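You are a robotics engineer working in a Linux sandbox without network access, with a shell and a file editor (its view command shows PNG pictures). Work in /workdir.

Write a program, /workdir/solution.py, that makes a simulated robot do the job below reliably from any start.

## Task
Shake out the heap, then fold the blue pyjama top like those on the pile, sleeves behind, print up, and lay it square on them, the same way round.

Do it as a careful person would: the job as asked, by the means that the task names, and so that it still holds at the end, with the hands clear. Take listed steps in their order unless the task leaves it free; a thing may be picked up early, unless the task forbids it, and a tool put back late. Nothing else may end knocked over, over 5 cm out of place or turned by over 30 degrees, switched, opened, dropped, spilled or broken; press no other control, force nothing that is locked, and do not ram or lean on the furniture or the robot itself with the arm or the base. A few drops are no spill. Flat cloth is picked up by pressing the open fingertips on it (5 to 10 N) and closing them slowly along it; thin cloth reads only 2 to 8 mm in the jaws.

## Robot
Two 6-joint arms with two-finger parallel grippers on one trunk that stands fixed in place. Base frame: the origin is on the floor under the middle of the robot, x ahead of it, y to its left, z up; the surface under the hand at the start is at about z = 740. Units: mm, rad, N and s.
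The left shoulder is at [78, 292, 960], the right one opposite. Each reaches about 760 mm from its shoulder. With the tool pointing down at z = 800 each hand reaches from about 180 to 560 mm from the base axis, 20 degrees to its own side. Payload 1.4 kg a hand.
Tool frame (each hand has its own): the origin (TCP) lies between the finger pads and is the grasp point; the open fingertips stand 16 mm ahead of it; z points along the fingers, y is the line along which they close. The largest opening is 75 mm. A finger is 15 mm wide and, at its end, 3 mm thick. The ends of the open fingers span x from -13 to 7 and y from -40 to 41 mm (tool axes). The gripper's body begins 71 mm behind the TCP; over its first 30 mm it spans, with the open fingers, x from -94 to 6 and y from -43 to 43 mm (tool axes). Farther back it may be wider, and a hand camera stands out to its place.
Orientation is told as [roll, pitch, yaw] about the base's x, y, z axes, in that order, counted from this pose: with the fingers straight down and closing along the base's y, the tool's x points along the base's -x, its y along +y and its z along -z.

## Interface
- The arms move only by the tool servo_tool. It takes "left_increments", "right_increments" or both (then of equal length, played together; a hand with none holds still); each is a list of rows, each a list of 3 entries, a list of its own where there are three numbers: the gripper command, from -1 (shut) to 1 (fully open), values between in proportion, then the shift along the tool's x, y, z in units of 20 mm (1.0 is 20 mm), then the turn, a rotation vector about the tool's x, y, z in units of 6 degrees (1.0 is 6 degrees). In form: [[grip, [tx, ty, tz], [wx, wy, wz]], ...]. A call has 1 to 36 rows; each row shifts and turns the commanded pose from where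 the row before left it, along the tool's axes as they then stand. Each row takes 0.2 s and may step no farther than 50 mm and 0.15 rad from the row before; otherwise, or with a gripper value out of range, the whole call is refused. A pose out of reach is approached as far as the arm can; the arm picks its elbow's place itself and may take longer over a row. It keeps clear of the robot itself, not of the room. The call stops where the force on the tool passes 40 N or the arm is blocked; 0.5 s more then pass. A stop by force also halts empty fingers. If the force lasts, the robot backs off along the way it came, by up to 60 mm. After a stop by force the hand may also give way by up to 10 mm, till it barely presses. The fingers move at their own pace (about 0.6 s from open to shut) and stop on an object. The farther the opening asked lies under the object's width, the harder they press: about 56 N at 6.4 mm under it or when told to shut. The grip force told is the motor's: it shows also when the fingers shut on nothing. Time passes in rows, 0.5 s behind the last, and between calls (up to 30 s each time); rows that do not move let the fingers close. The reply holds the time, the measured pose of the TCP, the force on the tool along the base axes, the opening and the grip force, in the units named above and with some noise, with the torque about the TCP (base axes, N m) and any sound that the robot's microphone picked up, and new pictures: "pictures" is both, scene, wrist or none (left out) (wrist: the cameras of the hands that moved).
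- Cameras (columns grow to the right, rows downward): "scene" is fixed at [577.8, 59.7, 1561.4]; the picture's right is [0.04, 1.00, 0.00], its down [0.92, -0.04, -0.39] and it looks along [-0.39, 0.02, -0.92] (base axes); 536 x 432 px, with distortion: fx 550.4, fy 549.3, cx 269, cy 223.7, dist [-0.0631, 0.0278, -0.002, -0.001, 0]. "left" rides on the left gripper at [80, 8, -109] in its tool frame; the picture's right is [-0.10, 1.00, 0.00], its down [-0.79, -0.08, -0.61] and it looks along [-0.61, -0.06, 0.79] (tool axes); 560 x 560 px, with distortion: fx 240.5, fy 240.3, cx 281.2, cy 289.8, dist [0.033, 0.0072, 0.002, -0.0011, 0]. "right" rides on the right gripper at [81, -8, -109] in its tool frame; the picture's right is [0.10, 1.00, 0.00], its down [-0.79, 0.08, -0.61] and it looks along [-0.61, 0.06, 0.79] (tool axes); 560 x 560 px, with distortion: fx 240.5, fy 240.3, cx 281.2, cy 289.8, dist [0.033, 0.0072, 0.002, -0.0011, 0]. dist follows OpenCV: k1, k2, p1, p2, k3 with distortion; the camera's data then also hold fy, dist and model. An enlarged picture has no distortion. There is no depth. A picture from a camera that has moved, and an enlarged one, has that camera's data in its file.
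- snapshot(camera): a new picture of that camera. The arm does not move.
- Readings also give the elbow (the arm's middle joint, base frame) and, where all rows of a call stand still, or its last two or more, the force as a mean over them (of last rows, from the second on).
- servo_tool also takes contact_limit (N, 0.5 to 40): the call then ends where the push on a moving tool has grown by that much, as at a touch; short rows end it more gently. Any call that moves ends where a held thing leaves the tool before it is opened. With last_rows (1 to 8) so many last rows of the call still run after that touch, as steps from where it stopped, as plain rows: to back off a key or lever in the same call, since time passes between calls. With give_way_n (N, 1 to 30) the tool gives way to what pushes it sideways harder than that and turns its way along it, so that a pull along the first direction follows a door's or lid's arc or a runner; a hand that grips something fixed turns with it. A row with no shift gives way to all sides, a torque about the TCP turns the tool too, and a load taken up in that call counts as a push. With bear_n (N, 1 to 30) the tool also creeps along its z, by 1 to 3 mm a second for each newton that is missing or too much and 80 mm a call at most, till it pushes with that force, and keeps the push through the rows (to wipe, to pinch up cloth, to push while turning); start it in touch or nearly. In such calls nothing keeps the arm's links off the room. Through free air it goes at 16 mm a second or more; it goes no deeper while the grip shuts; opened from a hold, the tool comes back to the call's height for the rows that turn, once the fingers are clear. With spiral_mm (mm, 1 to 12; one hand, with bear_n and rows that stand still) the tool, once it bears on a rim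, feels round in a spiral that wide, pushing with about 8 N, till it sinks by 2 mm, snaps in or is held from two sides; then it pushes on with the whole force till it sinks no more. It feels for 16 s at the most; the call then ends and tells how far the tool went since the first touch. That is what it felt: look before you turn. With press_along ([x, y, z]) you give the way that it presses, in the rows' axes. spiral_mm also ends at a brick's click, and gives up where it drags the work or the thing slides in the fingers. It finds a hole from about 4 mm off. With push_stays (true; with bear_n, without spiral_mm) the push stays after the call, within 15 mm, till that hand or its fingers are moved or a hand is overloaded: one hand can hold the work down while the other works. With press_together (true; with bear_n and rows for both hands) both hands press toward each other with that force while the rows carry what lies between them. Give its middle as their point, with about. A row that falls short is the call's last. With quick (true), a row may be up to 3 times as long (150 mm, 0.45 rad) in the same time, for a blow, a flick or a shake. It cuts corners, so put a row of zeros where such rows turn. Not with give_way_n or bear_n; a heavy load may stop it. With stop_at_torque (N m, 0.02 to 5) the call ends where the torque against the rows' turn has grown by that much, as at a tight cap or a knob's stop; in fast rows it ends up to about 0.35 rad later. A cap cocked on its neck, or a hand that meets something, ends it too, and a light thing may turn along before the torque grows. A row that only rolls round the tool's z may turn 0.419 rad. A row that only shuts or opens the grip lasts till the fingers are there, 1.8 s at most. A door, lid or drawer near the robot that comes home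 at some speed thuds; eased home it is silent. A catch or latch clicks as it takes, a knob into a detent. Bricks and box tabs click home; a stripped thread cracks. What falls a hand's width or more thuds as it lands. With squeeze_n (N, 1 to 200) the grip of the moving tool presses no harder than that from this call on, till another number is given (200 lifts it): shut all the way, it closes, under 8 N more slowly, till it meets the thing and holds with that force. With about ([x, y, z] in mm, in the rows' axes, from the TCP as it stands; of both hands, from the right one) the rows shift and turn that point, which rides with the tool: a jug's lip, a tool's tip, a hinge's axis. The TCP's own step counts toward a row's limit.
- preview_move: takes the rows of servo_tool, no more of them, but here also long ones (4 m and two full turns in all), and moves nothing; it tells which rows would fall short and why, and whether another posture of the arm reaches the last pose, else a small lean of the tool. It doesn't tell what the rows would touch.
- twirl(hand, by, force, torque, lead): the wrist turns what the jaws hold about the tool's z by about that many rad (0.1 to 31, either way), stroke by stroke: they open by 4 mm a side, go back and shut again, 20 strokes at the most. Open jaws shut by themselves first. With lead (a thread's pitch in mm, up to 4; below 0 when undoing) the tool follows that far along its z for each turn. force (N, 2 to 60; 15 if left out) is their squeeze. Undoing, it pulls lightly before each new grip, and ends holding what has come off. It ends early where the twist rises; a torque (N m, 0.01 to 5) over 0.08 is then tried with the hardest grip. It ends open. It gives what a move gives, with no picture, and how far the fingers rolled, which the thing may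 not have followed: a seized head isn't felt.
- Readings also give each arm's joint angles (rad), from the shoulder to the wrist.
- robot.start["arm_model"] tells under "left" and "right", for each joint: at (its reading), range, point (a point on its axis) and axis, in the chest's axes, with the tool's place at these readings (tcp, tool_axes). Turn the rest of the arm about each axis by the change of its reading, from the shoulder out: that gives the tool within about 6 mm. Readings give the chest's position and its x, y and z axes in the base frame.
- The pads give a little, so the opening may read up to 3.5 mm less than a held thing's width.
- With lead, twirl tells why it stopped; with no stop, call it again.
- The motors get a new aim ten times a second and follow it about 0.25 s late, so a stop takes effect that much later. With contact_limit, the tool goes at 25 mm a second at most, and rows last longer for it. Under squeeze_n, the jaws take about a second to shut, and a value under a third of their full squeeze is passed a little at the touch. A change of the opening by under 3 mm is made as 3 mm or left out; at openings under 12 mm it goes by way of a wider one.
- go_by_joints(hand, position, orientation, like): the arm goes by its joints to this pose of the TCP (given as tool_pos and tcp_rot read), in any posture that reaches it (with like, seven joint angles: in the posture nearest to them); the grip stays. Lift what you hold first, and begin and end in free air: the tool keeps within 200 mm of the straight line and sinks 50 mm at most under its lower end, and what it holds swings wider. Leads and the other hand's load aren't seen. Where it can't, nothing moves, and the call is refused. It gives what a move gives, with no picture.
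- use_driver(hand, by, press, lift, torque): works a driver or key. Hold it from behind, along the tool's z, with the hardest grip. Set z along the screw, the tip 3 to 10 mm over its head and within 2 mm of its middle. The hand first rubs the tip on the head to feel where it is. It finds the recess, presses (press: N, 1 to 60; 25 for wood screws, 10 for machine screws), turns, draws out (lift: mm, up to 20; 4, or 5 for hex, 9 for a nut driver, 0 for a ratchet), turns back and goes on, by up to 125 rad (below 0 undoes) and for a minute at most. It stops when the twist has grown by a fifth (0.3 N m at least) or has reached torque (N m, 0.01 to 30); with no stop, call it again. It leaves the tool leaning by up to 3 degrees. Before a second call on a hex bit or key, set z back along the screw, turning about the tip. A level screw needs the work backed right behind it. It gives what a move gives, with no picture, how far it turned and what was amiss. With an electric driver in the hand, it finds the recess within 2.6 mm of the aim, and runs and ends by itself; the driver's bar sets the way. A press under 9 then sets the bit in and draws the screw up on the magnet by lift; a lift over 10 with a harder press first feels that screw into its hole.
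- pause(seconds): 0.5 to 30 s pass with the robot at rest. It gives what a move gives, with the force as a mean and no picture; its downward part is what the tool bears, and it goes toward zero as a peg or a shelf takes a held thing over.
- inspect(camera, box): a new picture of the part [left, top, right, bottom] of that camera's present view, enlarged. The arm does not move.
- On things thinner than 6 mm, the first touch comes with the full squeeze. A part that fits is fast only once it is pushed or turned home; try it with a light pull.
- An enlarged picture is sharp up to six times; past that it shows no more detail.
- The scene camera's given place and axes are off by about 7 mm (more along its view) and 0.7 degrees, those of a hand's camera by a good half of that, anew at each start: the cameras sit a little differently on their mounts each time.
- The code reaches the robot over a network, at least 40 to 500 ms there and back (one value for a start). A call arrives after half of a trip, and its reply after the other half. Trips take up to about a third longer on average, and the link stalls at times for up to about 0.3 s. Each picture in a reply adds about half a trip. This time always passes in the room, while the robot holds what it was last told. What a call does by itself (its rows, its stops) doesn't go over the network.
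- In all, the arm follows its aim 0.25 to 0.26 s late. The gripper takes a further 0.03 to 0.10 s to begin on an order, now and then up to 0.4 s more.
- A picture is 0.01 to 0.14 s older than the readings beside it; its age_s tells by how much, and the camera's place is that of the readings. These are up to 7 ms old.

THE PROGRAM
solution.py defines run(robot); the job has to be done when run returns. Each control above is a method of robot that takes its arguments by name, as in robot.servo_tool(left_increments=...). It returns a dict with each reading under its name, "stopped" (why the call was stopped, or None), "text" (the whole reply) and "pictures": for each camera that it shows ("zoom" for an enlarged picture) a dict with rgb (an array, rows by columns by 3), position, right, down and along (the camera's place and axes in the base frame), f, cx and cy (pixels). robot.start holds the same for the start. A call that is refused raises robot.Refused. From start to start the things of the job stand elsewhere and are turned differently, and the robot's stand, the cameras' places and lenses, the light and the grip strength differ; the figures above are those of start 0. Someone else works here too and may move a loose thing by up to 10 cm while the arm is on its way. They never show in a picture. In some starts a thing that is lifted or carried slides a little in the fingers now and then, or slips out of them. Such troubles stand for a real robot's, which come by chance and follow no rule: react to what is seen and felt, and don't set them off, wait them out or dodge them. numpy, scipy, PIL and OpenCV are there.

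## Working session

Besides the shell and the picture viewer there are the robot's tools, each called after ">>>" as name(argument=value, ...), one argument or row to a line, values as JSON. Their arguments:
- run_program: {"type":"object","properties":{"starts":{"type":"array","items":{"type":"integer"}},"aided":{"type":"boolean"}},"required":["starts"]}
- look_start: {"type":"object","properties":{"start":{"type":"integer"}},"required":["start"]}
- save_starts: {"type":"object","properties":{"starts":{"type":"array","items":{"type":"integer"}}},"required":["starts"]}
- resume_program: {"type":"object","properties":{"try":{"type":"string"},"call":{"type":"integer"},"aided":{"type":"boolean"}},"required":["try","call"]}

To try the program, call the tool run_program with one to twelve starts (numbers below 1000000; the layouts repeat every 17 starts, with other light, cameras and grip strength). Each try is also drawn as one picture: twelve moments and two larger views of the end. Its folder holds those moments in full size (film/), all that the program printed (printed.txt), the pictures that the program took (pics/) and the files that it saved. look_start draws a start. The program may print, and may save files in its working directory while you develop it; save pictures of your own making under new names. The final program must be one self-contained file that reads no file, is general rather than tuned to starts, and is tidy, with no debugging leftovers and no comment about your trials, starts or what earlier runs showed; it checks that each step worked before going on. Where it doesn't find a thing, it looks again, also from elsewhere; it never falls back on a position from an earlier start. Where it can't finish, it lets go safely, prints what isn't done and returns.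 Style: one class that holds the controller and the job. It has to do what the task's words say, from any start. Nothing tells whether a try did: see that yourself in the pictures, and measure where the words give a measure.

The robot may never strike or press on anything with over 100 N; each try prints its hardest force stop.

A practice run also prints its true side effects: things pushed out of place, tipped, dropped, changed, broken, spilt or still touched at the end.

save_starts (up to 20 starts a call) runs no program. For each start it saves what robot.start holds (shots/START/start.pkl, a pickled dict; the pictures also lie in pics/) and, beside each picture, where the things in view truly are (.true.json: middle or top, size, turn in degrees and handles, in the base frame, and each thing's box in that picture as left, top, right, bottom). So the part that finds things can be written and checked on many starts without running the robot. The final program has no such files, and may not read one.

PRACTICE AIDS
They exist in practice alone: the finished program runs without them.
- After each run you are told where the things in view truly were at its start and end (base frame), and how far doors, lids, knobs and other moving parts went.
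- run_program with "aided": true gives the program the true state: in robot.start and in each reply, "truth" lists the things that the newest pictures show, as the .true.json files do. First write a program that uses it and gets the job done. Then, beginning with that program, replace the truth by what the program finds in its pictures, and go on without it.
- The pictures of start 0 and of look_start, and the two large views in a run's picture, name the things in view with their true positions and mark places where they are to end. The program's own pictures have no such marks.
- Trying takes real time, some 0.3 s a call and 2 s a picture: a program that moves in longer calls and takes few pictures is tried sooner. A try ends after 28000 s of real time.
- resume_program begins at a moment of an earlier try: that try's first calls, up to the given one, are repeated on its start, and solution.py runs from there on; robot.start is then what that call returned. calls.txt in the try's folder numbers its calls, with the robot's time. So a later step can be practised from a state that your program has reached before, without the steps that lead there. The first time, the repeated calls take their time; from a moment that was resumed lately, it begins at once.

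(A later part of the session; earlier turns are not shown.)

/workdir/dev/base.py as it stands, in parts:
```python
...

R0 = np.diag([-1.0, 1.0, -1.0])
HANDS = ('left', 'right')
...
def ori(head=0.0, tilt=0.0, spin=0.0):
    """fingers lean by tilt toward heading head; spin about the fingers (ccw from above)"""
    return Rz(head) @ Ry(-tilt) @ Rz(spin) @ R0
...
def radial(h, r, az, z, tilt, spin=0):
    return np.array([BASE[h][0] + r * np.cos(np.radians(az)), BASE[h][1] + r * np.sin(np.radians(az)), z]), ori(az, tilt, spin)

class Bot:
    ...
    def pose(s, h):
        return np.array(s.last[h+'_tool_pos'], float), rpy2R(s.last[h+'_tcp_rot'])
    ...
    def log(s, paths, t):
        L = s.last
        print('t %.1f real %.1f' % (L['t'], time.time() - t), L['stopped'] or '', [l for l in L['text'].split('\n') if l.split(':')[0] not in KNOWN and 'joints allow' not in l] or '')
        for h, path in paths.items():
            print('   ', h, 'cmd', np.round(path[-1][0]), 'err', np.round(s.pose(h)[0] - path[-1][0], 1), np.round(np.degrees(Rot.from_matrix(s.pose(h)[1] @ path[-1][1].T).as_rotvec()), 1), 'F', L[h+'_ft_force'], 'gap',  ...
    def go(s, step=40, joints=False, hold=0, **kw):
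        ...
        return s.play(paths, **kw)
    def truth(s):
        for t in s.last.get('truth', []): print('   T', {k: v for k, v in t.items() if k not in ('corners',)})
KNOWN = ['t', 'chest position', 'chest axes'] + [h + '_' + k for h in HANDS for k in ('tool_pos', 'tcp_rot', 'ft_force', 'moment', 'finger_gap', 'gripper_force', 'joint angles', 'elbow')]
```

>>> run_program(
  starts=[0,1,2,3,4,5,6,7,8,9,10,11],
  aided=true,
)

```text
start 0: the program ran to its end; ended at 11 s after 3 calls; force stops 0; side effects: none; picture: runs/004_start0/film.png
truly, at the start (base frame, mm): blue pyjama top middle [461.0, 95.0, 771.0], its own corners (two of the hem, then the upper outer ends) [[383.0, 87.0, 741.0], [456.0, 97.0, 742.0], [514.0, -6.0, 741.0], [406.0, 169.0, 741.0]], the middle of its top edge [546.0, 72.0, 745.0], 20% lying open
truly, at the end (base frame, mm): blue pyjama top middle [461.0, 95.0, 771.0], its own corners (two of the hem, then the upper outer ends) [[383.0, 87.0, 741.0], [456.0, 97.0, 742.0], [514.0, -6.0, 741.0], [406.0, 169.0, 741.0]], the middle of its top edge [546.0, 72.0, 745.0], 20% lying open
t 3.6 real 3.4  
    left cmd [ 280.  300. 1110.] err [-1.1 -2.  -1.2] [0.  0.8 0. ] F [0.8, -2.4, 0.8] gap 75.0
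    right cmd [ 216. -456. 1110.] err [ 3.2  0.2 -1.4] [0.4 0.3 0.2] F [1.7, -2.3, 4.9] gap 75.0
   T {'name': 'blue pyjama top', 'centre': [461.0, 95.0, 771.0], 'top_z': 849.0, 'own_corners': [[383.0, 87.0, 741.0], [456.0, 97.0, 742.0], [514.0, -6.0, 741.0], [406.0, 169.0, 741.0]], 'lies_open': 0.2, 'neck': [546.0, 72.0, 745.0]}
t 6.2 real 2.9  
    left cmd [ 201.  131. 1110.] err [-1.4  3.6  2.2] [-0.  -0.6 -0.5] F [0.5, 1.0, -0.3] gap 75.0
    right cmd [ 277. -262. 1110.] err [-1.2 -1.3  1.5] [-0.1 -0.4 -0.2] F [2.2, -2.1, 3.4] gap 75.0
   T {'name': 'blue pyjama top', 'centre': [461.0, 95.0, 771.0], 'top_z': 849.0, 'own_corners': [[383.0, 87.0, 741.0], [456.0, 97.0, 742.0], [514.0, -6.0, 741.0], [406.0, 169.0, 741.0]], 'lies_open': 0.2, 'neck': [546.0, 72.0, 745.0]}
t 10.1 real 3.7  
    left cmd [ 201.  469. 1110.] err [-1.9 -1.6  1.4] [ 0.6 -0.4  0.7] F [1.9, -0.2, 2.7] gap 75.0
    right cmd [  22. -517. 1110.] err [-1.1 -0.6  0.9] [-0.7  0.3  0.2] F [0.5, -0.3, 1.2] gap 75.0
   T {'name': 'blue pyjama top', 'centre': [461.0, 95.0, 771.0], 'top_z': 849.0, 'own_corners': [[383.0, 87.0, 741.0], [456.0, 97.0, 742.0], [514.0, -6.0, 741.0], [406.0, 169.0, 741.0]], 'lies_open': 0.2, 'neck': [546.0, 72.0, 745.0]}

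start 1: the program ran to its end; ended at 10 s after 3 calls; force stops 0; side effects: none; picture: runs/004_start1/film.png
truly, at the start (base frame, mm): blue pyjama top middle [393.0, -330.0, 771.0], its own corners (two of the hem, then the upper outer ends) [[326.0, -289.0, 741.0], [390.0, -325.0, 742.0], [373.0, -442.0, 741.0], [395.0, -238.0, 741.0]], the middle of its top edge [446.0, -401.0, 745.0], 21% lying open
truly, at the end (base frame, mm): blue pyjama top middle [393.0, -330.0, 771.0], its own corners (two of the hem, then the upper outer ends) [[326.0, -289.0, 741.0], [390.0, -325.0, 742.0], [373.0, -442.0, 741.0], [395.0, -238.0, 741.0]], the middle of its top edge [446.0, -401.0, 745.0], 21% lying open
t 3.1 real 5.0  
    left cmd [ 280.  300. 1110.] err [-1.6  0.7  3.4] [0.1 0.5 0.7] F [1.0, -1.3, 1.0] gap 75.0
    right cmd [ 216. -456. 1110.] err [ 1.2  1.2 -4.2] [0.3 0.6 0.5] F [0.6, 1.9, -4.2] gap 75.0
   T {'name': 'blue pyjama top', 'centre': [393.0, -330.0, 771.0], 'top_z': 849.0, 'own_corners': [[326.0, -289.0, 741.0], [390.0, -325.0, 742.0], [373.0, -442.0, 741.0], [395.0, -238.0, 741.0]], 'lies_open': 0.21, 'neck': [446.0, -401.0, 745.0]}
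t 5.6 real 4.0  
    left cmd [ 201.  131. 1110.] err [-2.2 -0.8 -5.5] [-0.1 -0.2 -1.1] F [1.4, 0.9, 1.8] gap 75.0
    right cmd [ 277. -262. 1110.] err [ 1.  -3.7  1.5] [ 0.1 -0.1 -0.8] F [0.7, -2.1, -2.0] gap 75.0
   T {'name': 'blue pyjama top', 'centre': [393.0, -330.0, 771.0], 'top_z': 849.0, 'own_corners': [[326.0, -289.0, 741.0], [390.0, -325.0, 742.0], [373.0, -442.0, 741.0], [395.0, -238.0, 741.0]], 'lies_open': 0.21, 'neck': [446.0, -401.0, 745.0]}
t 9.6 real 5.7  
    left cmd [ 201.  469. 1110.] err [-1.8 -0.6 -0.3] [ 0.3 -0.3  0.5] F [-1.2, -0.6, -4.8] gap 75.0
    right cmd [  22. -517. 1110.] err [ 1.2 -0.3  4.3] [-1.  -0.1  0.5] F [-1.2, -0.9, 2.9] gap 75.0
   T {'name': 'blue pyjama top', 'centre': [393.0, -330.0, 771.0], 'top_z': 849.0, 'own_corners': [[326.0, -289.0, 741.0], [390.0, -325.0, 742.0], [373.0, -442.0, 741.0], [395.0, -238.0, 741.0]], 'lies_open': 0.21, 'neck': [446.0, -401.0, 745.0]}

start 2: the program ran to its end; ended at 9 s after 3 calls; force stops 0; side effects: none; picture: runs/004_start2/film.png
truly, at the start (base frame, mm): blue pyjama top middle [428.0, 15.0, 771.0], its own corners (two of the hem, then the upper outer ends) [[379.0, 75.0, 741.0], [427.0, 20.0, 742.0], [373.0, -85.0, 741.0], [461.0, 102.0, 741.0]], the middle of its top edge [456.0, -69.0, 745.0], 21% lying open
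truly, at the end (base frame, mm): blue pyjama top middle [428.0, 15.0, 771.0], its own corners (two of the hem, then the upper outer ends) [[379.0, 75.0, 741.0], [427.0, 20.0, 742.0], [373.0, -85.0, 741.0], [461.0, 102.0, 741.0]], the middle of its top edge [456.0, -69.0, 745.0], 21% lying open; folded orange pyjama top middle [49.0, -592.0, 771.0], turned -162.0 degrees; folded green pyjama top middle [54.0, -584.0, 750.0], turned -165.0 degrees
t 2.5 real 3.4  
    left cmd [ 280.  300. 1110.] err [ 0.7 -1.  -0.8] [-0.   0.3  0.1] F [2.2, -0.3, 4.1] gap 75.0
    right cmd [ 216. -456. 1110.] err [ 0.7  1.5 -0.5] [ 0.4  0.5 -0.2] F [1.5, -0.4, 0.3] gap 75.0
   T {'name': 'blue pyjama top', 'centre': [428.0, 15.0, 771.0], 'top_z': 849.0, 'own_corners': [[379.0, 75.0, 741.0], [427.0, 20.0, 742.0], [373.0, -85.0, 741.0], [461.0, 102.0, 741.0]], 'lies_open': 0.21, 'neck': [456.0, -69.0, 745.0]}
   T {'name': 'folded orange pyjama top', 'centre': [49.0, -592.0, 771.0], 'size': [189.0, 229.0, 21.0], 'yaw': -162.0, 'tilt': 0, 'foot_top_z': [761.0, 782.0]}
   T {'name': 'folded green pyjama top', 'centre': [54.0, -584.0, 750.0], 'size': [189.0, 229.0, 21.0], 'yaw': -165.0, 'tilt': 0, 'foot_top_z': [738.0, 762.0]}
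t 5.0 real 3.1  
    left cmd [ 201.  131. 1110.] err [ 0.5 -0.4  0.5] [-0.2 -0.3  0. ] F [2.8, 0.1, 3.2] gap 75.0
    right cmd [ 277. -262. 1110.] err [-1.9 -0.9 -0.7] [-0.2 -0.2  0.3] F [-0.2, 1.3, -1.0] gap 75.0
   T {'name': 'blue pyjama top', 'centre': [428.0, 15.0, 771.0], 'top_z': 849.0, 'own_corners': [[379.0, 75.0, 741.0], [427.0, 20.0, 742.0], [373.0, -85.0, 741.0], [461.0, 102.0, 741.0]], 'lies_open': 0.21, 'neck': [456.0, -69.0, 745.0]}
t 8.8 real 4.1  
    left cmd [ 201.  469. 1110.] err [-0.2 -1.4 -0.6] [ 0.1  0.2 -0.7] F [-2.3, -1.4, -4.5] gap 75.0
    right cmd [  22. -517. 1110.] err [-3.4  1.2  0.6] [-0.1  0.  -0.2] F [0.9, 0.9, -3.7] gap 75.0
   T {'name': 'blue pyjama top', 'centre': [428.0, 15.0, 771.0], 'top_z': 849.0, 'own_corners': [[379.0, 75.0, 741.0], [427.0, 20.0, 742.0], [373.0, -85.0, 741.0], [461.0, 102.0, 741.0]], 'lies_open': 0.21, 'neck': [456.0, -69.0, 745.0]}
   T {'name': 'folded orange pyjama top', 'centre': [49.0, -592.0, 771.0], 'size': [189.0, 229.0, 21.0], 'yaw': -162.0, 'tilt': 0, 'foot_top_z': [761.0, 782.0]}
   T {'name': 'folded green pyjama top', 'centre': [54.0, -584.0, 750.0], 'size': [189.0, 229.0, 21.0], 'yaw': -165.0, 'tilt': 0, 'foot_top_z': [738.0, 762.0]}

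start 3: the program ran to its end; ended at 12 s after 3 calls; force stops 0; side effects: none; picture: runs/004_start3/film.png
truly, at the start (base frame, mm): blue pyjama top middle [360.0, 139.0, 771.0], its own corners (two of the hem, then the upper outer ends) [[291.0, 101.0, 741.0], [354.0, 139.0, 742.0], [447.0, 66.0, 741.0], [280.0, 186.0, 741.0]], the middle of its top edge [447.0, 151.0, 745.0], 21% lying open
truly, at the end (base frame, mm): blue pyjama top middle [360.0, 139.0, 771.0], its own corners (two of the hem, then the upper outer ends) [[291.0, 101.0, 741.0], [354.0, 139.0, 742.0], [447.0, 66.0, 741.0], [280.0, 186.0, 741.0]], the middle of its top edge [447.0, 151.0, 745.0], 21% lying open
t 4.2 real 4.9  
    left cmd [ 280.  300. 1110.] err [-1.7 -0.6  0. ] [-0.1  0.5 -0.2] F [2.1, -1.5, 3.1] gap 74.9
    right cmd [ 216. -456. 1110.] err [0.4 1.5 0.1] [ 0.2  0.4 -0.4] F [3.5, 0.7, 4.6] gap 74.9
   T {'name': 'blue pyjama top', 'centre': [360.0, 139.0, 771.0], 'top_z': 849.0, 'own_corners': [[291.0, 101.0, 741.0], [354.0, 139.0, 742.0], [447.0, 66.0, 741.0], [280.0, 186.0, 741.0]], 'lies_open': 0.21, 'neck': [447.0, 151.0, 745.0]}
   T {'name': 'folded orange pyjama top', 'centre': [375.0, -511.0, 771.0], 'size': [189.0, 229.0, 21.0], 'yaw': -121.0, 'tilt': 0, 'foot_top_z': [761.0, 782.0]}
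   T {'name': 'folded green pyjama top', 'centre': [374.0, -502.0, 750.0], 'size': [189.0, 229.0, 21.0], 'yaw': -124.0, 'tilt': 0, 'foot_top_z': [738.0, 762.0]}
t 6.9 real 3.7  
    left cmd [ 201.  131. 1110.] err [-0.1  1.6  0.6] [-0.  -0.1  0.2] F [2.2, 1.0, 2.0] gap 74.9
    right cmd [ 277. -262. 1110.] err [-3.3  0.2 -4.4] [0.2 0.2 1.6] F [1.6, -0.1, 2.4] gap 74.9
   T {'name': 'blue pyjama top', 'centre': [360.0, 139.0, 771.0], 'top_z': 849.0, 'own_corners': [[291.0, 101.0, 741.0], [354.0, 139.0, 742.0], [447.0, 66.0, 741.0], [280.0, 186.0, 741.0]], 'lies_open': 0.21, 'neck': [447.0, 151.0, 745.0]}
   T {'name': 'folded orange pyjama top', 'centre': [375.0, -511.0, 771.0], 'size': [189.0, 229.0, 21.0], 'yaw': -121.0, 'tilt': 0, 'foot_top_z': [761.0, 782.0]}
   T {'name': 'folded green pyjama top', 'centre': [374.0, -502.0, 750.0], 'size': [189.0, 229.0, 21.0], 'yaw': -124.0, 'tilt': 0, 'foot_top_z': [738.0, 762.0]}
t 11.0 real 5.6  
    left cmd [ 201.  469. 1110.] err [1.  1.9 1.2] [ 0.3 -0.4  0.2] F [1.3, -2.0, -3.1] gap 74.9
    right cmd [  22. -517. 1110.] err [-2.5  6.9  0.2] [-0.4 -0.5 -1.3] F [1.9, 1.6, -0.9] gap 74.9
   T {'name': 'blue pyjama top', 'centre': [360.0, 139.0, 771.0], 'top_z': 849.0, 'own_corners': [[291.0, 101.0, 741.0], [354.0, 139.0, 742.0], [447.0, 66.0, 741.0], [280.0, 186.0, 741.0]], 'lies_open': 0.21, 'neck': [447.0, 151.0, 745.0]}

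start 4: the program ran to its end; ended at 9 s after 3 calls; force stops 0; side effects: none; picture: runs/004_start4/film.png
truly, at the start (base frame, mm): blue pyjama top middle [475.0, 56.0, 771.0], its own corners (two of the hem, then the upper outer ends) [[398.0, 42.0, 741.0], [470.0, 58.0, 742.0], [536.0, -40.0, 741.0], [414.0, 126.0, 741.0]], the middle of its top edge [562.0, 40.0, 745.0], 21% lying open
truly, at the end (base frame, mm): blue pyjama top middle [475.0, 56.0, 771.0], its own corners (two of the hem, then the upper outer ends) [[398.0, 42.0, 741.0], [470.0, 58.0, 742.0], [536.0, -40.0, 741.0], [414.0, 126.0, 741.0]], the middle of its top edge [562.0, 40.0, 745.0], 21% lying open
t 3.1 real 4.4  
    left cmd [ 280.  300. 1110.] err [ 0.  -0.2  0.2] [-0.1  0.5  0.2] F [1.7, -1.3, 3.7] gap 74.9
    right cmd [ 216. -456. 1110.] err [-0.8  0.6 -1.3] [ 0.1  0.5 -0.6] F [1.1, -1.5, 4.5] gap 74.9
   T {'name': 'blue pyjama top', 'centre': [475.0, 56.0, 771.0], 'top_z': 849.0, 'own_corners': [[398.0, 42.0, 741.0], [470.0, 58.0, 742.0], [536.0, -40.0, 741.0], [414.0, 126.0, 741.0]], 'lies_open': 0.21, 'neck': [562.0, 40.0, 745.0]}
   T {'name': 'folded orange pyjama top', 'centre': [423.0, -600.0, 771.0], 'size': [189.0, 229.0, 21.0], 'yaw': -116.0, 'tilt': 0, 'foot_top_z': [761.0, 782.0]}
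   T {'name': 'folded green pyjama top', 'centre': [421.0, -591.0, 750.0], 'size': [189.0, 229.0, 21.0], 'yaw': -118.0, 'tilt': 0, 'foot_top_z': [738.0, 762.0]}
t 5.4 real 3.6  
    left cmd [ 201.  131. 1110.] err [-1.7  1.9  0.2] [-0.1 -0.2 -0.8] F [0.7, 0.6, 1.8] gap 74.9
    right cmd [ 277. -262. 1110.] err [0.9 0.6 2. ] [ 0.  -0.6  1.3] F [0.2, 1.5, 1.7] gap 74.9
   T {'name': 'blue pyjama top', 'centre': [475.0, 56.0, 771.0], 'top_z': 849.0, 'own_corners': [[398.0, 42.0, 741.0], [470.0, 58.0, 742.0], [536.0, -40.0, 741.0], [414.0, 126.0, 741.0]], 'lies_open': 0.21, 'neck': [562.0, 40.0, 745.0]}
t 9.1 real 5.5  
    left cmd [ 201.  469. 1110.] err [-4.9 -2.9 -2. ] [-0.   0.3  1.1] F [-1.2, -2.2, -4.8] gap 74.9
    right cmd [  22. -517. 1110.] err [-3.2  6.4 -3.4] [ 0.6 -0.  -0.4] F [2.5, 1.6, -3.7] gap 74.9
   T {'name': 'blue pyjama top', 'centre': [475.0, 56.0, 771.0], 'top_z': 849.0, 'own_corners': [[398.0, 42.0, 741.0], [470.0, 58.0, 742.0], [536.0, -40.0, 741.0], [414.0, 126.0, 741.0]], 'lies_open': 0.21, 'neck': [562.0, 40.0, 745.0]}

start 5: the program ran to its end; ended at 11 s after 3 calls; force stops 0; side effects: none; picture: runs/004_start5/film.png
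truly, at the start (base frame, mm): blue pyjama top middle [436.0, 78.0, 771.0], its own corners (two of the hem, then the upper outer ends) [[358.0, 70.0, 741.0], [431.0, 80.0, 742.0], [488.0, -23.0, 741.0], [381.0, 153.0, 741.0]], the middle of its top edge [521.0, 55.0, 745.0], 20% lying open
truly, at the end (base frame, mm): blue pyjama top middle [436.0, 78.0, 771.0], its own corners (two of the hem, then the upper outer ends) [[358.0, 70.0, 741.0], [431.0, 80.0, 742.0], [488.0, -23.0, 741.0], [381.0, 153.0, 741.0]], the middle of its top edge [521.0, 55.0, 745.0], 20% lying open
t 3.6 real 4.8  
    left cmd [ 280.  300. 1110.] err [-0.7 -0.7 -1.2] [-0.2  0.7 -0.1] F [2.4, 0.5, 4.7] gap 74.9
    right cmd [ 216. -456. 1110.] err [ 3.2 -1.8  1.5] [-0.1 -0.1 -0.3] F [2.5, 0.4, 1.5] gap 74.9
   T {'name': 'blue pyjama top', 'centre': [436.0, 78.0, 771.0], 'top_z': 849.0, 'own_corners': [[358.0, 70.0, 741.0], [431.0, 80.0, 742.0], [488.0, -23.0, 741.0], [381.0, 153.0, 741.0]], 'lies_open': 0.2, 'neck': [521.0, 55.0, 745.0]}
   T {'name': 'folded orange pyjama top', 'centre': [341.0, -684.0, 771.0], 'size': [189.0, 229.0, 21.0], 'yaw': -100.0, 'tilt': 0, 'foot_top_z': [761.0, 782.0]}
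   T {'name': 'folded green pyjama top', 'centre': [339.0, -686.0, 750.0], 'size': [189.0, 229.0, 21.0], 'yaw': -102.0, 'tilt': 0, 'foot_top_z': [738.0, 762.0]}
t 6.2 real 4.1  
    left cmd [ 201.  131. 1110.] err [ 0.8  3.5 -1.2] [ 0.5 -0.3  1. ] F [2.0, 0.0, 3.2] gap 74.9
    right cmd [ 277. -262. 1110.] err [-1.8 -0.3  0.1] [ 0.2 -0.5  0.8] F [3.1, -2.3, 3.2] gap 74.9
   T {'name': 'blue pyjama top', 'centre': [436.0, 78.0, 771.0], 'top_z': 849.0, 'own_corners': [[358.0, 70.0, 741.0], [431.0, 80.0, 742.0], [488.0, -23.0, 741.0], [381.0, 153.0, 741.0]], 'lies_open': 0.2, 'neck': [521.0, 55.0, 745.0]}
t 10.2 real 6.6  
    left cmd [ 201.  469. 1110.] err [ 8.7 -1.   1.6] [ 0.2 -0.6 -1.5] F [2.9, -0.1, 2.4] gap 74.9
    right cmd [  22. -517. 1110.] err [-3.2  8.1 -3.6] [ 0.7  0.4 -0.4] F [2.6, 2.1, -3.5] gap 74.9
   T {'name': 'blue pyjama top', 'centre': [436.0, 78.0, 771.0], 'top_z': 849.0, 'own_corners': [[358.0, 70.0, 741.0], [431.0, 80.0, 742.0], [488.0, -23.0, 741.0], [381.0, 153.0, 741.0]], 'lies_open': 0.2, 'neck': [521.0, 55.0, 745.0]}

start 6: the program ran to its end; ended at 10 s after 3 calls; force stops 0; side effects: none; picture: runs/004_start6/film.png
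truly, at the start (base frame, mm): blue pyjama top middle [521.0, 175.0, 771.0], its own corners (two of the hem, then the upper outer ends) [[443.0, 182.0, 741.0], [516.0, 178.0, 742.0], [553.0, 66.0, 741.0], [481.0, 259.0, 741.0]], the middle of its top edge [600.0, 136.0, 745.0], 21% lying open
truly, at the end (base frame, mm): blue pyjama top middle [521.0, 175.0, 771.0], its own corners (two of the hem, then the upper outer ends) [[443.0, 182.0, 741.0], [516.0, 178.0, 742.0], [553.0, 66.0, 741.0], [481.0, 259.0, 741.0]], the middle of its top edge [600.0, 136.0, 745.0], 21% lying open
t 3.7 real 5.1  
    left cmd [ 280.  300. 1110.] err [ 2.1 -1.9 -4.5] [-0.2  0.6  0.1] F [1.7, -1.4, -1.5] gap 74.9
    right cmd [ 216. -456. 1110.] err [-0.8 -0.2 -0.2] [ 0.3  0.6 -0.6] F [3.3, 0.4, 3.7] gap 74.9
   T {'name': 'blue pyjama top', 'centre': [521.0, 175.0, 771.0], 'top_z': 849.0, 'own_corners': [[443.0, 182.0, 741.0], [516.0, 178.0, 742.0], [553.0, 66.0, 741.0], [481.0, 259.0, 741.0]], 'lies_open': 0.21, 'neck': [600.0, 136.0, 745.0]}
   T {'name': 'folded orange pyjama top', 'centre': [440.0, -460.0, 771.0], 'size': [189.0, 229.0, 21.0], 'yaw': -86.0, 'tilt': 0, 'foot_top_z': [761.0, 782.0]}
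   T {'name': 'folded green pyjama top', 'centre': [440.0, -455.0, 750.0], 'size': [189.0, 229.0, 21.0], 'yaw': -89.0, 'tilt': 0, 'foot_top_z': [738.0, 762.0]}
t 5.9 real 3.7  
    left cmd [ 201.  131. 1110.] err [-1.8  1.  -0.1] [ 0.4 -0.6 -0.6] F [0.7, 0.3, -2.6] gap 74.9
    right cmd [ 277. -262. 1110.] err [-1.6  1.6  0. ] [-0.2 -0.4  1.4] F [1.0, -1.5, 0.5] gap 74.9
   T {'name': 'blue pyjama top', 'centre': [521.0, 175.0, 771.0], 'top_z': 849.0, 'own_corners': [[443.0, 182.0, 741.0], [516.0, 178.0, 742.0], [553.0, 66.0, 741.0], [481.0, 259.0, 741.0]], 'lies_open': 0.21, 'neck': [600.0, 136.0, 745.0]}
   T {'name': 'folded orange pyjama top', 'centre': [440.0, -460.0, 771.0], 'size': [189.0, 229.0, 21.0], 'yaw': -86.0, 'tilt': 0, 'foot_top_z': [761.0, 782.0]}
   T {'name': 'folded green pyjama top', 'centre': [440.0, -455.0, 750.0], 'size': [189.0, 229.0, 21.0], 'yaw': -89.0, 'tilt': 0, 'foot_top_z': [738.0, 762.0]}
t 9.5 real 7.4  
    left cmd [ 201.  469. 1110.] err [-3.3  0.4 -0.2] [-0.2  0.2  0.7] F [1.0, -0.1, -0.3] gap 74.9
    right cmd [  22. -517. 1110.] err [-3.1  6.4 -2.9] [ 0.8 -0.4 -0.9] F [1.5, 0.5, -4.7] gap 74.9
   T {'name': 'blue pyjama top', 'centre': [521.0, 175.0, 771.0], 'top_z': 849.0, 'own_corners': [[443.0, 182.0, 741.0], [516.0, 178.0, 742.0], [553.0, 66.0, 741.0], [481.0, 259.0, 741.0]], 'lies_open': 0.21, 'neck': [600.0, 136.0, 745.0]}

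start 7: the program ran to its end; ended at 11 s after 3 calls; force stops 0; side effects: none; picture: runs/004_start7/film.png
truly, at the start (base frame, mm): blue pyjama top middle [496.0, 72.0, 771.0], its own corners (two of the hem, then the upper outer ends) [[459.0, 140.0, 741.0], [496.0, 77.0, 742.0], [422.0, -15.0, 741.0], [544.0, 151.0, 741.0]], the middle of its top edge [507.0, -16.0, 745.0], 20% lying open
truly, at the end (base frame, mm): blue pyjama top middle [496.0, 72.0, 771.0], its own corners (two of the hem, then the upper outer ends) [[459.0, 140.0, 741.0], [496.0, 77.0, 742.0], [422.0, -15.0, 741.0], [544.0, 151.0, 741.0]], the middle of its top edge [507.0, -16.0, 745.0], 20% lying open; folded orange pyjama top middle [52.0, -578.0, 771.0], turned -103.0 degrees; folded green pyjama top middle [47.0, -576.0, 750.0], turned -106.0 degrees
t 3.4 real 3.9  
    left cmd [ 280.  300. 1110.] err [ 0.4 -1.7 -0.6] [-0.2  0.5 -0.1] F [1.4, -0.1, -0.7] gap 75.0
    right cmd [ 216. -456. 1110.] err [ 0.6 -1.   1.2] [-0.4  0.2 -0.6] F [2.3, 0.1, 3.6] gap 75.0
   T {'name': 'blue pyjama top', 'centre': [496.0, 72.0, 771.0], 'top_z': 849.0, 'own_corners': [[459.0, 140.0, 741.0], [496.0, 77.0, 742.0], [422.0, -15.0, 741.0], [544.0, 151.0, 741.0]], 'lies_open': 0.2, 'neck': [507.0, -16.0, 745.0]}
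   T {'name': 'folded orange pyjama top', 'centre': [52.0, -578.0, 771.0], 'size': [189.0, 229.0, 21.0], 'yaw': -103.0, 'tilt': 0, 'foot_top_z': [761.0, 782.0]}
t 6.2 real 3.2  
    left cmd [ 201.  131. 1110.] err [0.3 1.9 0. ] [ 0.2 -0.3  0.3] F [3.1, 1.3, 2.5] gap 75.0
    right cmd [ 277. -262. 1110.] err [-0.8  2.6  1.8] [ 0.8 -0.6  1. ] F [2.0, -2.3, 2.3] gap 75.0
   T {'name': 'blue pyjama top', 'centre': [496.0, 72.0, 771.0], 'top_z': 849.0, 'own_corners': [[459.0, 140.0, 741.0], [496.0, 77.0, 742.0], [422.0, -15.0, 741.0], [544.0, 151.0, 741.0]], 'lies_open': 0.2, 'neck': [507.0, -16.0, 745.0]}
t 10.5 real 4.0  
    left cmd [ 201.  469. 1110.] err [ 0.2 -0.6  0.4] [ 0.3 -0.1 -0.4] F [-0.2, -1.8, -0.9] gap 75.0
    right cmd [  22. -517. 1110.] err [-1.5  5.5 -0.8] [ 0.3  0.1 -0.1] F [1.8, -0.4, 0.7] gap 75.0
   T {'name': 'blue pyjama top', 'centre': [496.0, 72.0, 771.0], 'top_z': 849.0, 'own_corners': [[459.0, 140.0, 741.0], [496.0, 77.0, 742.0], [422.0, -15.0, 741.0], [544.0, 151.0, 741.0]], 'lies_open': 0.2, 'neck': [507.0, -16.0, 745.0]}
   T {'name': 'folded orange pyjama top', 'centre': [52.0, -578.0, 771.0], 'size': [189.0, 229.0, 21.0], 'yaw': -103.0, 'tilt': 0, 'foot_top_z': [761.0, 782.0]}
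   T {'name': 'folded green pyjama top', 'centre': [47.0, -576.0, 750.0], 'size': [189.0, 229.0, 21.0], 'yaw': -106.0, 'tilt': 0, 'foot_top_z': [738.0, 762.0]}

start 8: the program ran to its end; ended at 9 s after 3 calls; force stops 0; side effects: none; picture: runs/004_start8/film.png
truly, at the start (base frame, mm): blue pyjama top middle [493.0, 34.0, 771.0], its own corners (two of the hem, then the upper outer ends) [[421.0, 4.0, 741.0], [488.0, 35.0, 742.0], [572.0, -48.0, 741.0], [419.0, 90.0, 741.0]], the middle of its top edge [582.0, 36.0, 745.0], 21% lying open
truly, at the end (base frame, mm): blue pyjama top middle [493.0, 34.0, 771.0], its own corners (two of the hem, then the upper outer ends) [[421.0, 4.0, 741.0], [488.0, 35.0, 742.0], [572.0, -48.0, 741.0], [419.0, 90.0, 741.0]], the middle of its top edge [582.0, 36.0, 745.0], 21% lying open
t 3.4 real 3.5  
    left cmd [ 280.  300. 1110.] err [ 0.8 -0.9  0.2] [ 0.   0.4 -0.1] F [1.4, 0.0, 1.1] gap 74.9
    right cmd [ 216. -456. 1110.] err [-0.4 -0.1  1.6] [ 0.1  0.1 -0.1] F [1.2, 0.9, 2.3] gap 74.9
   T {'name': 'blue pyjama top', 'centre': [493.0, 34.0, 771.0], 'top_z': 849.0, 'own_corners': [[421.0, 4.0, 741.0], [488.0, 35.0, 742.0], [572.0, -48.0, 741.0], [419.0, 90.0, 741.0]], 'lies_open': 0.21, 'neck': [582.0, 36.0, 745.0]}
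t 5.6 real 2.6  
    left cmd [ 201.  131. 1110.] err [-1.7 -0.4 -1.2] [-0.1  0.   0.4] F [1.6, -0.6, 2.2] gap 74.9
    right cmd [ 277. -262. 1110.] err [-2.6  0.2 -2.8] [ 0.2  0.2 -0.5] F [-1.0, -2.3, -1.7] gap 74.9
   T {'name': 'blue pyjama top', 'centre': [493.0, 34.0, 771.0], 'top_z': 849.0, 'own_corners': [[421.0, 4.0, 741.0], [488.0, 35.0, 742.0], [572.0, -48.0, 741.0], [419.0, 90.0, 741.0]], 'lies_open': 0.21, 'neck': [582.0, 36.0, 745.0]}
t 9.2 real 4.2  
    left cmd [ 201.  469. 1110.] err [ 4.2  0.6 -1.6] [ 0.  -0.1 -1.1] F [1.1, -1.2, -3.6] gap 74.9
    right cmd [  22. -517. 1110.] err [ 5.6 -5.9  0.6] [-0.9  0.1  0.9] F [1.0, -1.5, 1.2] gap 74.9
   T {'name': 'blue pyjama top', 'centre': [493.0, 34.0, 771.0], 'top_z': 849.0, 'own_corners': [[421.0, 4.0, 741.0], [488.0, 35.0, 742.0], [572.0, -48.0, 741.0], [419.0, 90.0, 741.0]], 'lies_open': 0.21, 'neck': [582.0, 36.0, 745.0]}

start 9: the program ran to its end; ended at 10 s after 3 calls; force stops 0; side effects: none; picture: runs/004_start9/film.png
truly, at the start (base frame, mm): blue pyjama top middle [443.0, 264.0, 771.0], its own corners (two of the hem, then the upper outer ends) [[382.0, 216.0, 741.0], [437.0, 263.0, 742.0], [541.0, 207.0, 741.0], [357.0, 298.0, 741.0]], the middle of its top edge [528.0, 290.0, 745.0], 20% lying open
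truly, at the end (base frame, mm): blue pyjama top middle [443.0, 264.0, 771.0], its own corners (two of the hem, then the upper outer ends) [[382.0, 216.0, 741.0], [437.0, 263.0, 742.0], [541.0, 207.0, 741.0], [357.0, 298.0, 741.0]], the middle of its top edge [528.0, 290.0, 745.0], 20% lying open
t 4.5 real 4.3  
    left cmd [ 280.  300. 1110.] err [ 1.9 -0.4 -3.7] [ 0.2  0.5 -0.3] F [-0.5, 0.2, -3.4] gap 75.1
    right cmd [ 216. -456. 1110.] err [-0.3  0.8  0. ] [0.4 0.4 0. ] F [0.8, -0.6, 1.5] gap 75.1
   T {'name': 'blue pyjama top', 'centre': [443.0, 264.0, 771.0], 'top_z': 849.0, 'own_corners': [[382.0, 216.0, 741.0], [437.0, 263.0, 742.0], [541.0, 207.0, 741.0], [357.0, 298.0, 741.0]], 'lies_open': 0.2, 'neck': [528.0, 290.0, 745.0]}
t 6.7 real 2.9  
    left cmd [ 201.  131. 1110.] err [-0.4 -3.2  1.1] [-0.3 -0.2  0.1] F [1.3, 0.5, -1.4] gap 75.1
    right cmd [ 277. -262. 1110.] err [-1.6 -2.3  0.1] [ 0.2 -0.4 -0.4] F [0.9, -0.8, 1.7] gap 75.1
   T {'name': 'blue pyjama top', 'centre': [443.0, 264.0, 771.0], 'top_z': 849.0, 'own_corners': [[382.0, 216.0, 741.0], [437.0, 263.0, 742.0], [541.0, 207.0, 741.0], [357.0, 298.0, 741.0]], 'lies_open': 0.2, 'neck': [528.0, 290.0, 745.0]}
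t 10.3 real 4.1  
    left cmd [ 201.  469. 1110.] err [-0.8  2.4  2.9] [ 0.5 -0.2 -0.2] F [0.0, -0.7, -2.6] gap 75.1
    right cmd [  22. -517. 1110.] err [ 2.2 -2.   1.8] [-0.9  0.3  0.1] F [2.4, -2.4, 2.1] gap 75.1
   T {'name': 'blue pyjama top', 'centre': [443.0, 264.0, 771.0], 'top_z': 849.0, 'own_corners': [[382.0, 216.0, 741.0], [437.0, 263.0, 742.0], [541.0, 207.0, 741.0], [357.0, 298.0, 741.0]], 'lies_open': 0.2, 'neck': [528.0, 290.0, 745.0]}

start 10: the program ran to its end; ended at 10 s after 3 calls; force stops 0; side effects: none; picture: runs/004_start10/film.png
truly, at the start (base frame, mm): blue pyjama top middle [433.0, 95.0, 771.0], its own corners (two of the hem, then the upper outer ends) [[355.0, 85.0, 741.0], [427.0, 97.0, 742.0], [487.0, -5.0, 741.0], [376.0, 168.0, 741.0]], the middle of its top edge [519.0, 74.0, 745.0], 20% lying open
truly, at the end (base frame, mm): blue pyjama top middle [433.0, 95.0, 771.0], its own corners (two of the hem, then the upper outer ends) [[355.0, 85.0, 741.0], [427.0, 97.0, 742.0], [487.0, -5.0, 741.0], [376.0, 168.0, 741.0]], the middle of its top edge [519.0, 74.0, 745.0], 20% lying open
t 3.1 real 4.0  
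    left cmd [ 280.  300. 1110.] err [ 2.8 -2.2  2.5] [-0.1 -0.5  0.2] F [2.5, -0.1, 3.4] gap 75.0
    right cmd [ 216. -456. 1110.] err [-0.9  2.2  0.3] [ 0.1  0.4 -0.4] F [2.9, 0.9, 3.1] gap 75.0
   T {'name': 'blue pyjama top', 'centre': [433.0, 95.0, 771.0], 'top_z': 849.0, 'own_corners': [[355.0, 85.0, 741.0], [427.0, 97.0, 742.0], [487.0, -5.0, 741.0], [376.0, 168.0, 741.0]], 'lies_open': 0.2, 'neck': [519.0, 74.0, 745.0]}
t 5.6 real 3.8  
    left cmd [ 201.  131. 1110.] err [-3.   1.9 -0.2] [-0.4  0.4 -0.8] F [-0.1, 0.8, 2.3] gap 75.0
    right cmd [ 277. -262. 1110.] err [-0.9  0.1 -1.2] [ 0.  -0.1  1. ] F [0.4, -2.6, -1.7] gap 75.0
   T {'name': 'blue pyjama top', 'centre': [433.0, 95.0, 771.0], 'top_z': 849.0, 'own_corners': [[355.0, 85.0, 741.0], [427.0, 97.0, 742.0], [487.0, -5.0, 741.0], [376.0, 168.0, 741.0]], 'lies_open': 0.2, 'neck': [519.0, 74.0, 745.0]}
t 9.4 real 5.8  
    left cmd [ 201.  469. 1110.] err [-4.8 -0.7 -0.7] [0.3 0.7 1.1] F [0.0, -0.8, -1.5] gap 75.0
    right cmd [  22. -517. 1110.] err [-0.7  6.7 -1.9] [ 0.8 -0.3 -0.5] F [1.2, 0.4, -0.2] gap 75.0
   T {'name': 'blue pyjama top', 'centre': [433.0, 95.0, 771.0], 'top_z': 849.0, 'own_corners': [[355.0, 85.0, 741.0], [427.0, 97.0, 742.0], [487.0, -5.0, 741.0], [376.0, 168.0, 741.0]], 'lies_open': 0.2, 'neck': [519.0, 74.0, 745.0]}

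start 11: the program ran to its end; ended at 10 s after 3 calls; force stops 0; side effects: none; picture: runs/004_start11/film.png
truly, at the start (base frame, mm): blue pyjama top middle [452.0, 57.0, 771.0], its own corners (two of the hem, then the upper outer ends) [[374.0, 61.0, 741.0], [447.0, 60.0, 742.0], [489.0, -50.0, 741.0], [409.0, 140.0, 741.0]], the middle of its top edge [533.0, 22.0, 745.0], 21% lying open
truly, at the end (base frame, mm): blue pyjama top middle [452.0, 57.0, 771.0], its own corners (two of the hem, then the upper outer ends) [[374.0, 61.0, 741.0], [447.0, 60.0, 742.0], [489.0, -50.0, 741.0], [409.0, 140.0, 741.0]], the middle of its top edge [533.0, 22.0, 745.0], 21% lying open
t 3.5 real 3.8  
    left cmd [ 280.  300. 1110.] err [ 0.4 -1.9  0. ] [-0.   0.5  0.1] F [2.4, -1.8, 3.4] gap 75.0
    right cmd [ 216. -456. 1110.] err [-3.8  0.2  1.3] [ 0.2  0.4 -0.6] F [1.7, 0.7, -0.2] gap 75.0
   T {'name': 'blue pyjama top', 'centre': [452.0, 57.0, 771.0], 'top_z': 849.0, 'own_corners': [[374.0, 61.0, 741.0], [447.0, 60.0, 742.0], [489.0, -50.0, 741.0], [409.0, 140.0, 741.0]], 'lies_open': 0.21, 'neck': [533.0, 22.0, 745.0]}
t 5.8 real 3.0  
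    left cmd [ 201.  131. 1110.] err [-0.4  3.  -2.3] [ 0.  -0.3  0.6] F [-0.5, 0.0, -1.6] gap 75.0
    right cmd [ 277. -262. 1110.] err [ 0.3  1.  -2. ] [-0.2  0.4  1.8] F [-2.0, -0.7, -1.9] gap 75.0
   T {'name': 'blue pyjama top', 'centre': [452.0, 57.0, 771.0], 'top_z': 849.0, 'own_corners': [[374.0, 61.0, 741.0], [447.0, 60.0, 742.0], [489.0, -50.0, 741.0], [409.0, 140.0, 741.0]], 'lies_open': 0.21, 'neck': [533.0, 22.0, 745.0]}
t 9.5 real 4.3  
    left cmd [ 201.  469. 1110.] err [ 5.1 -2.1 -0.3] [-0.1 -0.  -1.5] F [-0.3, -2.1, -2.7] gap 75.0
    right cmd [  22. -517. 1110.] err [-2.4  8.  -5.2] [ 0.6 -1.1 -0.7] F [1.0, 1.6, -3.0] gap 75.0
   T {'name': 'blue pyjama top', 'centre': [452.0, 57.0, 771.0], 'top_z': 849.0, 'own_corners': [[374.0, 61.0, 741.0], [447.0, 60.0, 742.0], [489.0, -50.0, 741.0], [409.0, 140.0, 741.0]], 'lies_open': 0.21, 'neck': [533.0, 22.0, 745.0]}
```

```bash
cd /workdir; cat > dev/vis.py <<'E'
import numpy as np, cv2, json, glob, os
def load(path):
    c = json.load(open(path[:-4] + '.json'))
    c = {k: (np.array(v) if isinstance(v, list) else v) for k, v in c.items()}
    c['rgb'] = cv2.imread(path)[..., ::-1].copy()
    return c
def project(c, P):
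    d = np.asarray(P, float) - c['position']
    z = d @ c['along']; zz = np.maximum(z, 1e-3)
    x = d @ c['right'] / zz; y = d @ c['down'] / zz
    bad = (z < 1) | (x * x + y * y > 4)
    if 'dist' in c:
        k1, k2, p1, p2, k3 = c['dist']; r2 = x * x + y * y; k = 1 + k1 * r2 + k2 * r2 * r2
        x, y = x * k + 2 * p1 * x * y + p2 * (r2 + 2 * x * x), y * k + p1 * (r2 + 2 * y * y) + 2 * p2 * x * y
    u = c['f'] * x + c['cx']; v = c.get('fy', c['f']) * y + c['cy']
    return np.stack([np.where(bad, -1e4, u), np.where(bad, -1e4, v)], -1)
def topdown(c, box, res, z=741, img=None):
    x1, x0, y1, y0 = box[1], box[0], box[3], box[2]
    X, Y = np.meshgrid(np.arange(x1, x0, -res), np.arange(y1, y0, -res), indexing='ij')
    uv = project(c, np.stack([X, Y, np.full(X.shape, z)], -1)).astype(np.float32)
    return cv2.remap(c['rgb'] if img is None else img, uv[..., 0], uv[..., 1], cv2.INTER_LINEAR), uv
def grid(ims, cols, h=None):
    if h: ims = [cv2.resize(i, (int(i.shape[1] * h / i.shape[0]), h), interpolation=cv2.INTER_AREA) for i in ims]
    H = max(i.shape[0] for i in ims); W = max(i.shape[1] for i in ims)
    M = np.zeros((H * -(-len(ims) // cols), W * cols, 3), np.uint8)
    for k, i in enumerate(ims): M[k // cols * H:k // cols * H + i.shape[0], k % cols * W:k % cols * W + i.shape[1]] = i
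    return M
def label(im, t):
    im = np.ascontiguousarray(im).copy(); cv2.putText(im, str(t), (4, 18), 0, 0.6, (255, 255, 0), 2); return im
def save(p, im): cv2.imwrite(p, np.ascontiguousarray(im[..., ::-1]))
E
python3 - <<'E'
import sys; sys.path.insert(0,'dev')
from vis import *
box=(-400,1100,-1100,800); res=4
out=[]
for s in range(12):
    acc=0; W=0
    for f in sorted(glob.glob(f'runs/004_start{s}/pics/00[123]_[lr]*.png')):
        c=load(f); im,uv=topdown(c,box,res)
        u,v=uv[...,0],uv[...,1]
        w=((u>0)&(u<559)&(v>0)&(v<235+np.maximum(0,np.abs(u-280)-110)*0.8))*np.exp(-((u-280)/90)**2)
        w=w*(im.max(-1)>60)
        acc=acc+im*w[...,None]; W=W+w
    im=(acc/np.maximum(W,1e-9)[...,None]).astype(np.uint8).copy()
    for by in (300,-300):
        cv2.circle(im,(int((box[3]-by)/res),int((box[1]-60)/res)),int(600/res),(255,0,0),1)
        cv2.circle(im,(int((box[3]-by)/res),int((box[1]-60)/res)),3,(255,0,0),-1)
    out.append(label(im,s))
save('tmp/a.png',grid(out,4))
E
```

```text
(no output)
```

View /workdir/tmp/a.png

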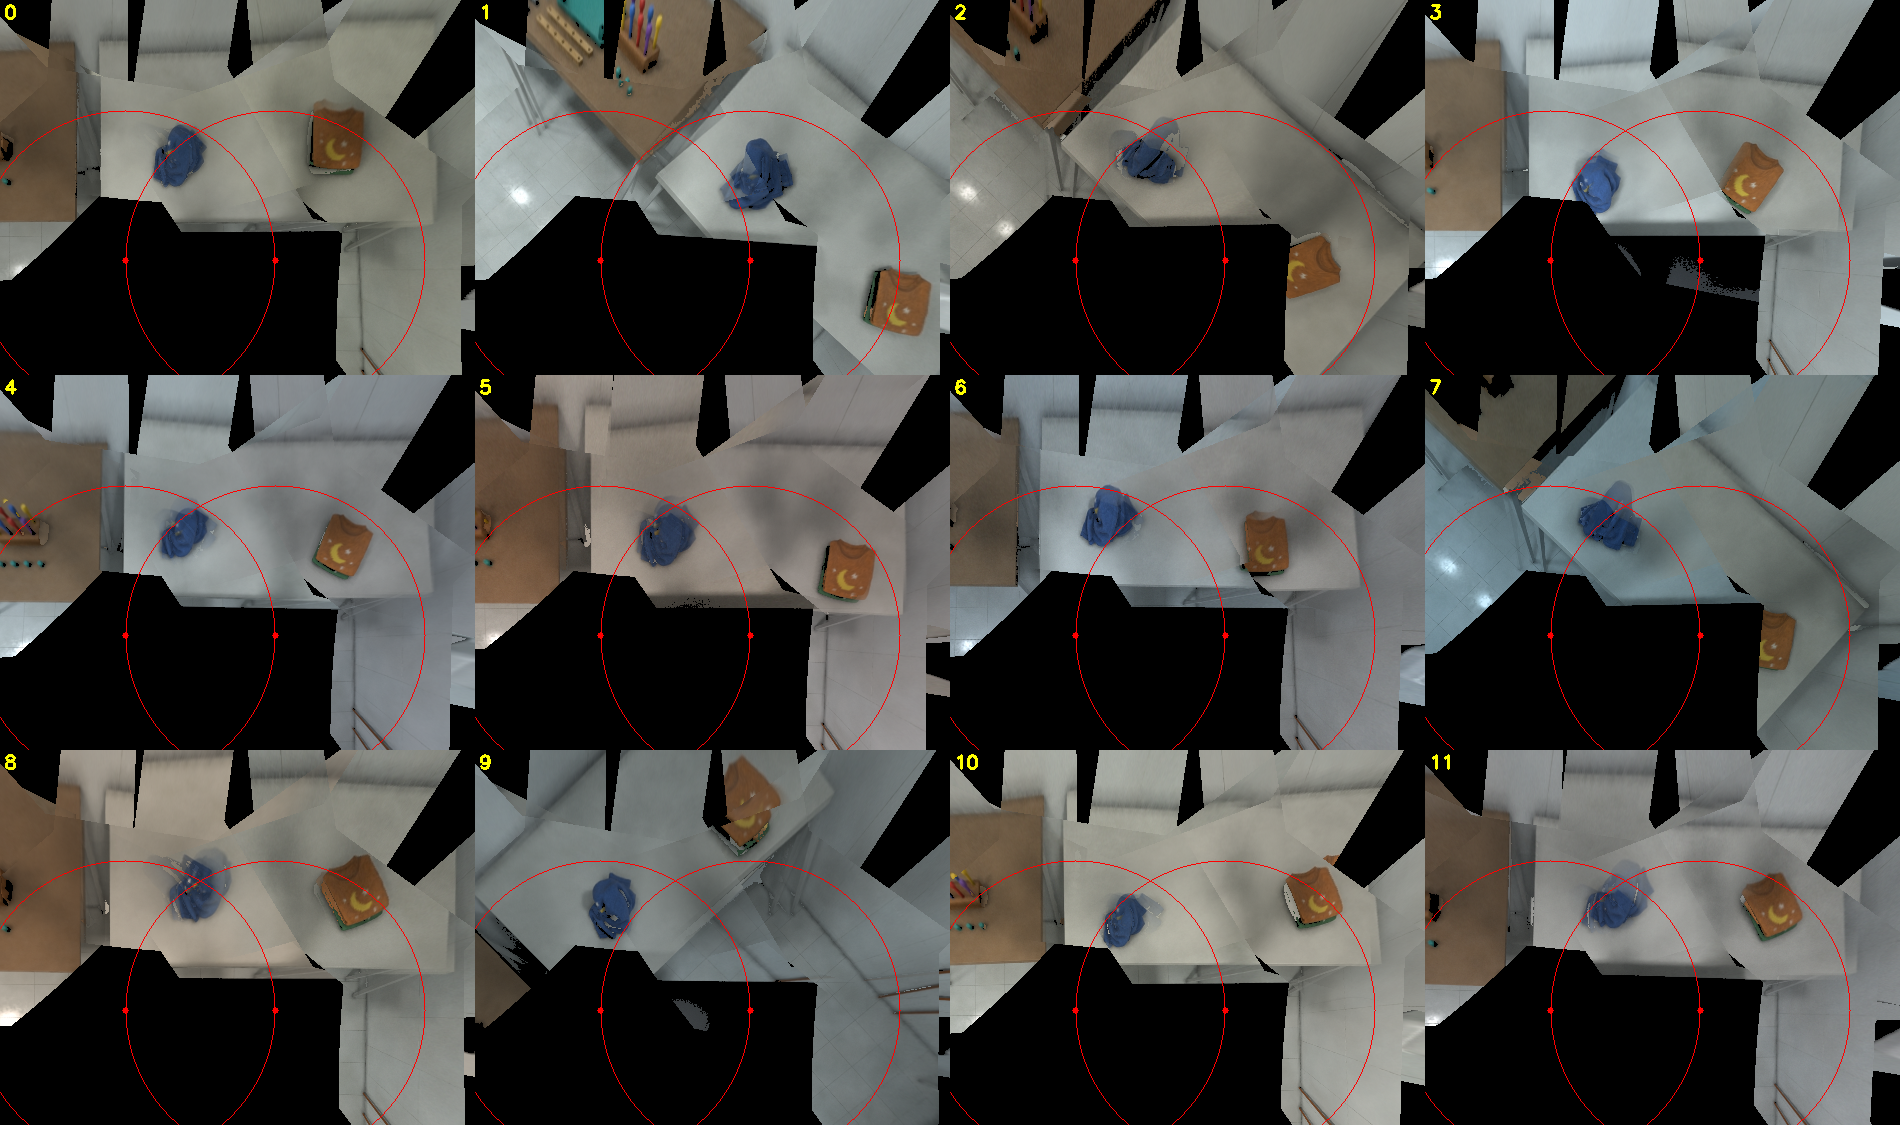

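```bash
cd /workdir; python3 - <<'E'
s=open('dev/base.py').read()
s=s.replace("R0 = np.diag","_LOG = open('log.txt', 'w')\ndef print(*a):\n    _LOG.write(' '.join(str(x) for x in a) + '\\n'); _LOG.flush()\nR0 = np.diag",1)
s=s.replace("    def truth(s):","""    def hold(s, n=4, **kw):
        g = {h: kw.pop(h) for h in HANDS if h in kw}
        s.grip.update(g); t = time.time()
        s.last = s.r.servo_tool(**{h + '_increments': [[float(v), [0, 0, 0], [0, 0, 0]]] * n for h, v in g.items()}, **kw)
        s.log({h: [s.pose(h)] for h in g}, t); print('      at', [s.pose(h)[0] for h in g])
    def zoom(s, h, box=(110, 0, 450, 340)):
        return s.r.inspect(camera=h, box=list(box))['pictures']['zoom']
    def truth(s):""")
open('dev/base.py','w').write(s)
E
cat dev/base.py > solution.py; cat >> solution.py <<'E'

def run(robot):
    b = Bot(robot)
    b.go(right=radial('right', 330, -40, 1000, 25), left=radial('left', 330, -30, 1020, 25), joints=True, pictures='wrist'); b.truth()
    b.zoom('right', (150, 40, 410, 300)); b.zoom('left', (150, 40, 410, 300))
    b.go(right=radial('right', 260, -40, 850, 50), left=([475, 56, 900], ori(-30, 15)), joints=True, pictures='wrist')
    b.zoom('right', (150, 0, 410, 260))
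    b.go(right=([200, -150, 1000], ori(30, 60)), joints=True)
    b.go(left=([475, 56, 800], ori(-30, 15)), step=25, pictures='wrist')
    b.hold(5, left=-1, pictures='wrist')
    b.go(left=([460, 56, 1000], ori(-30, 30)), pictures='both'); b.truth()
    b.go(left=([450, 56, 1200], ori(-30, 60)), pictures='both'); b.truth()
    b.go(left=([450, 56, 1400], ori(-30, 100)), pictures='both'); b.truth()
    robot.snapshot(camera='right')
E
```

```text
(no output)
```

>>> run_program(
  starts=[4],
  aided=true,
)

```text
start 4: the program ran to its end; ended at 19 s after 12 calls; force stops 0; side effects: pyjama top is still touched; picture: runs/005_start4/film.png
truly, at the start (base frame, mm): blue pyjama top middle [475.0, 56.0, 771.0], its own corners (two of the hem, then the upper outer ends) [[398.0, 42.0, 741.0], [470.0, 58.0, 742.0], [536.0, -40.0, 741.0], [414.0, 126.0, 741.0]], the middle of its top edge [562.0, 40.0, 745.0], 21% lying open
truly, at the end (base frame, mm): blue pyjama top middle [460.0, 31.0, 1353.0], its own corners (two of the hem, then the upper outer ends) [[437.0, -16.0, 1275.0], [493.0, 26.0, 1342.0], [468.0, -65.0, 1370.0], [424.0, 35.0, 1142.0]], the middle of its top edge [506.0, -40.0, 1326.0], 11% lying open
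```

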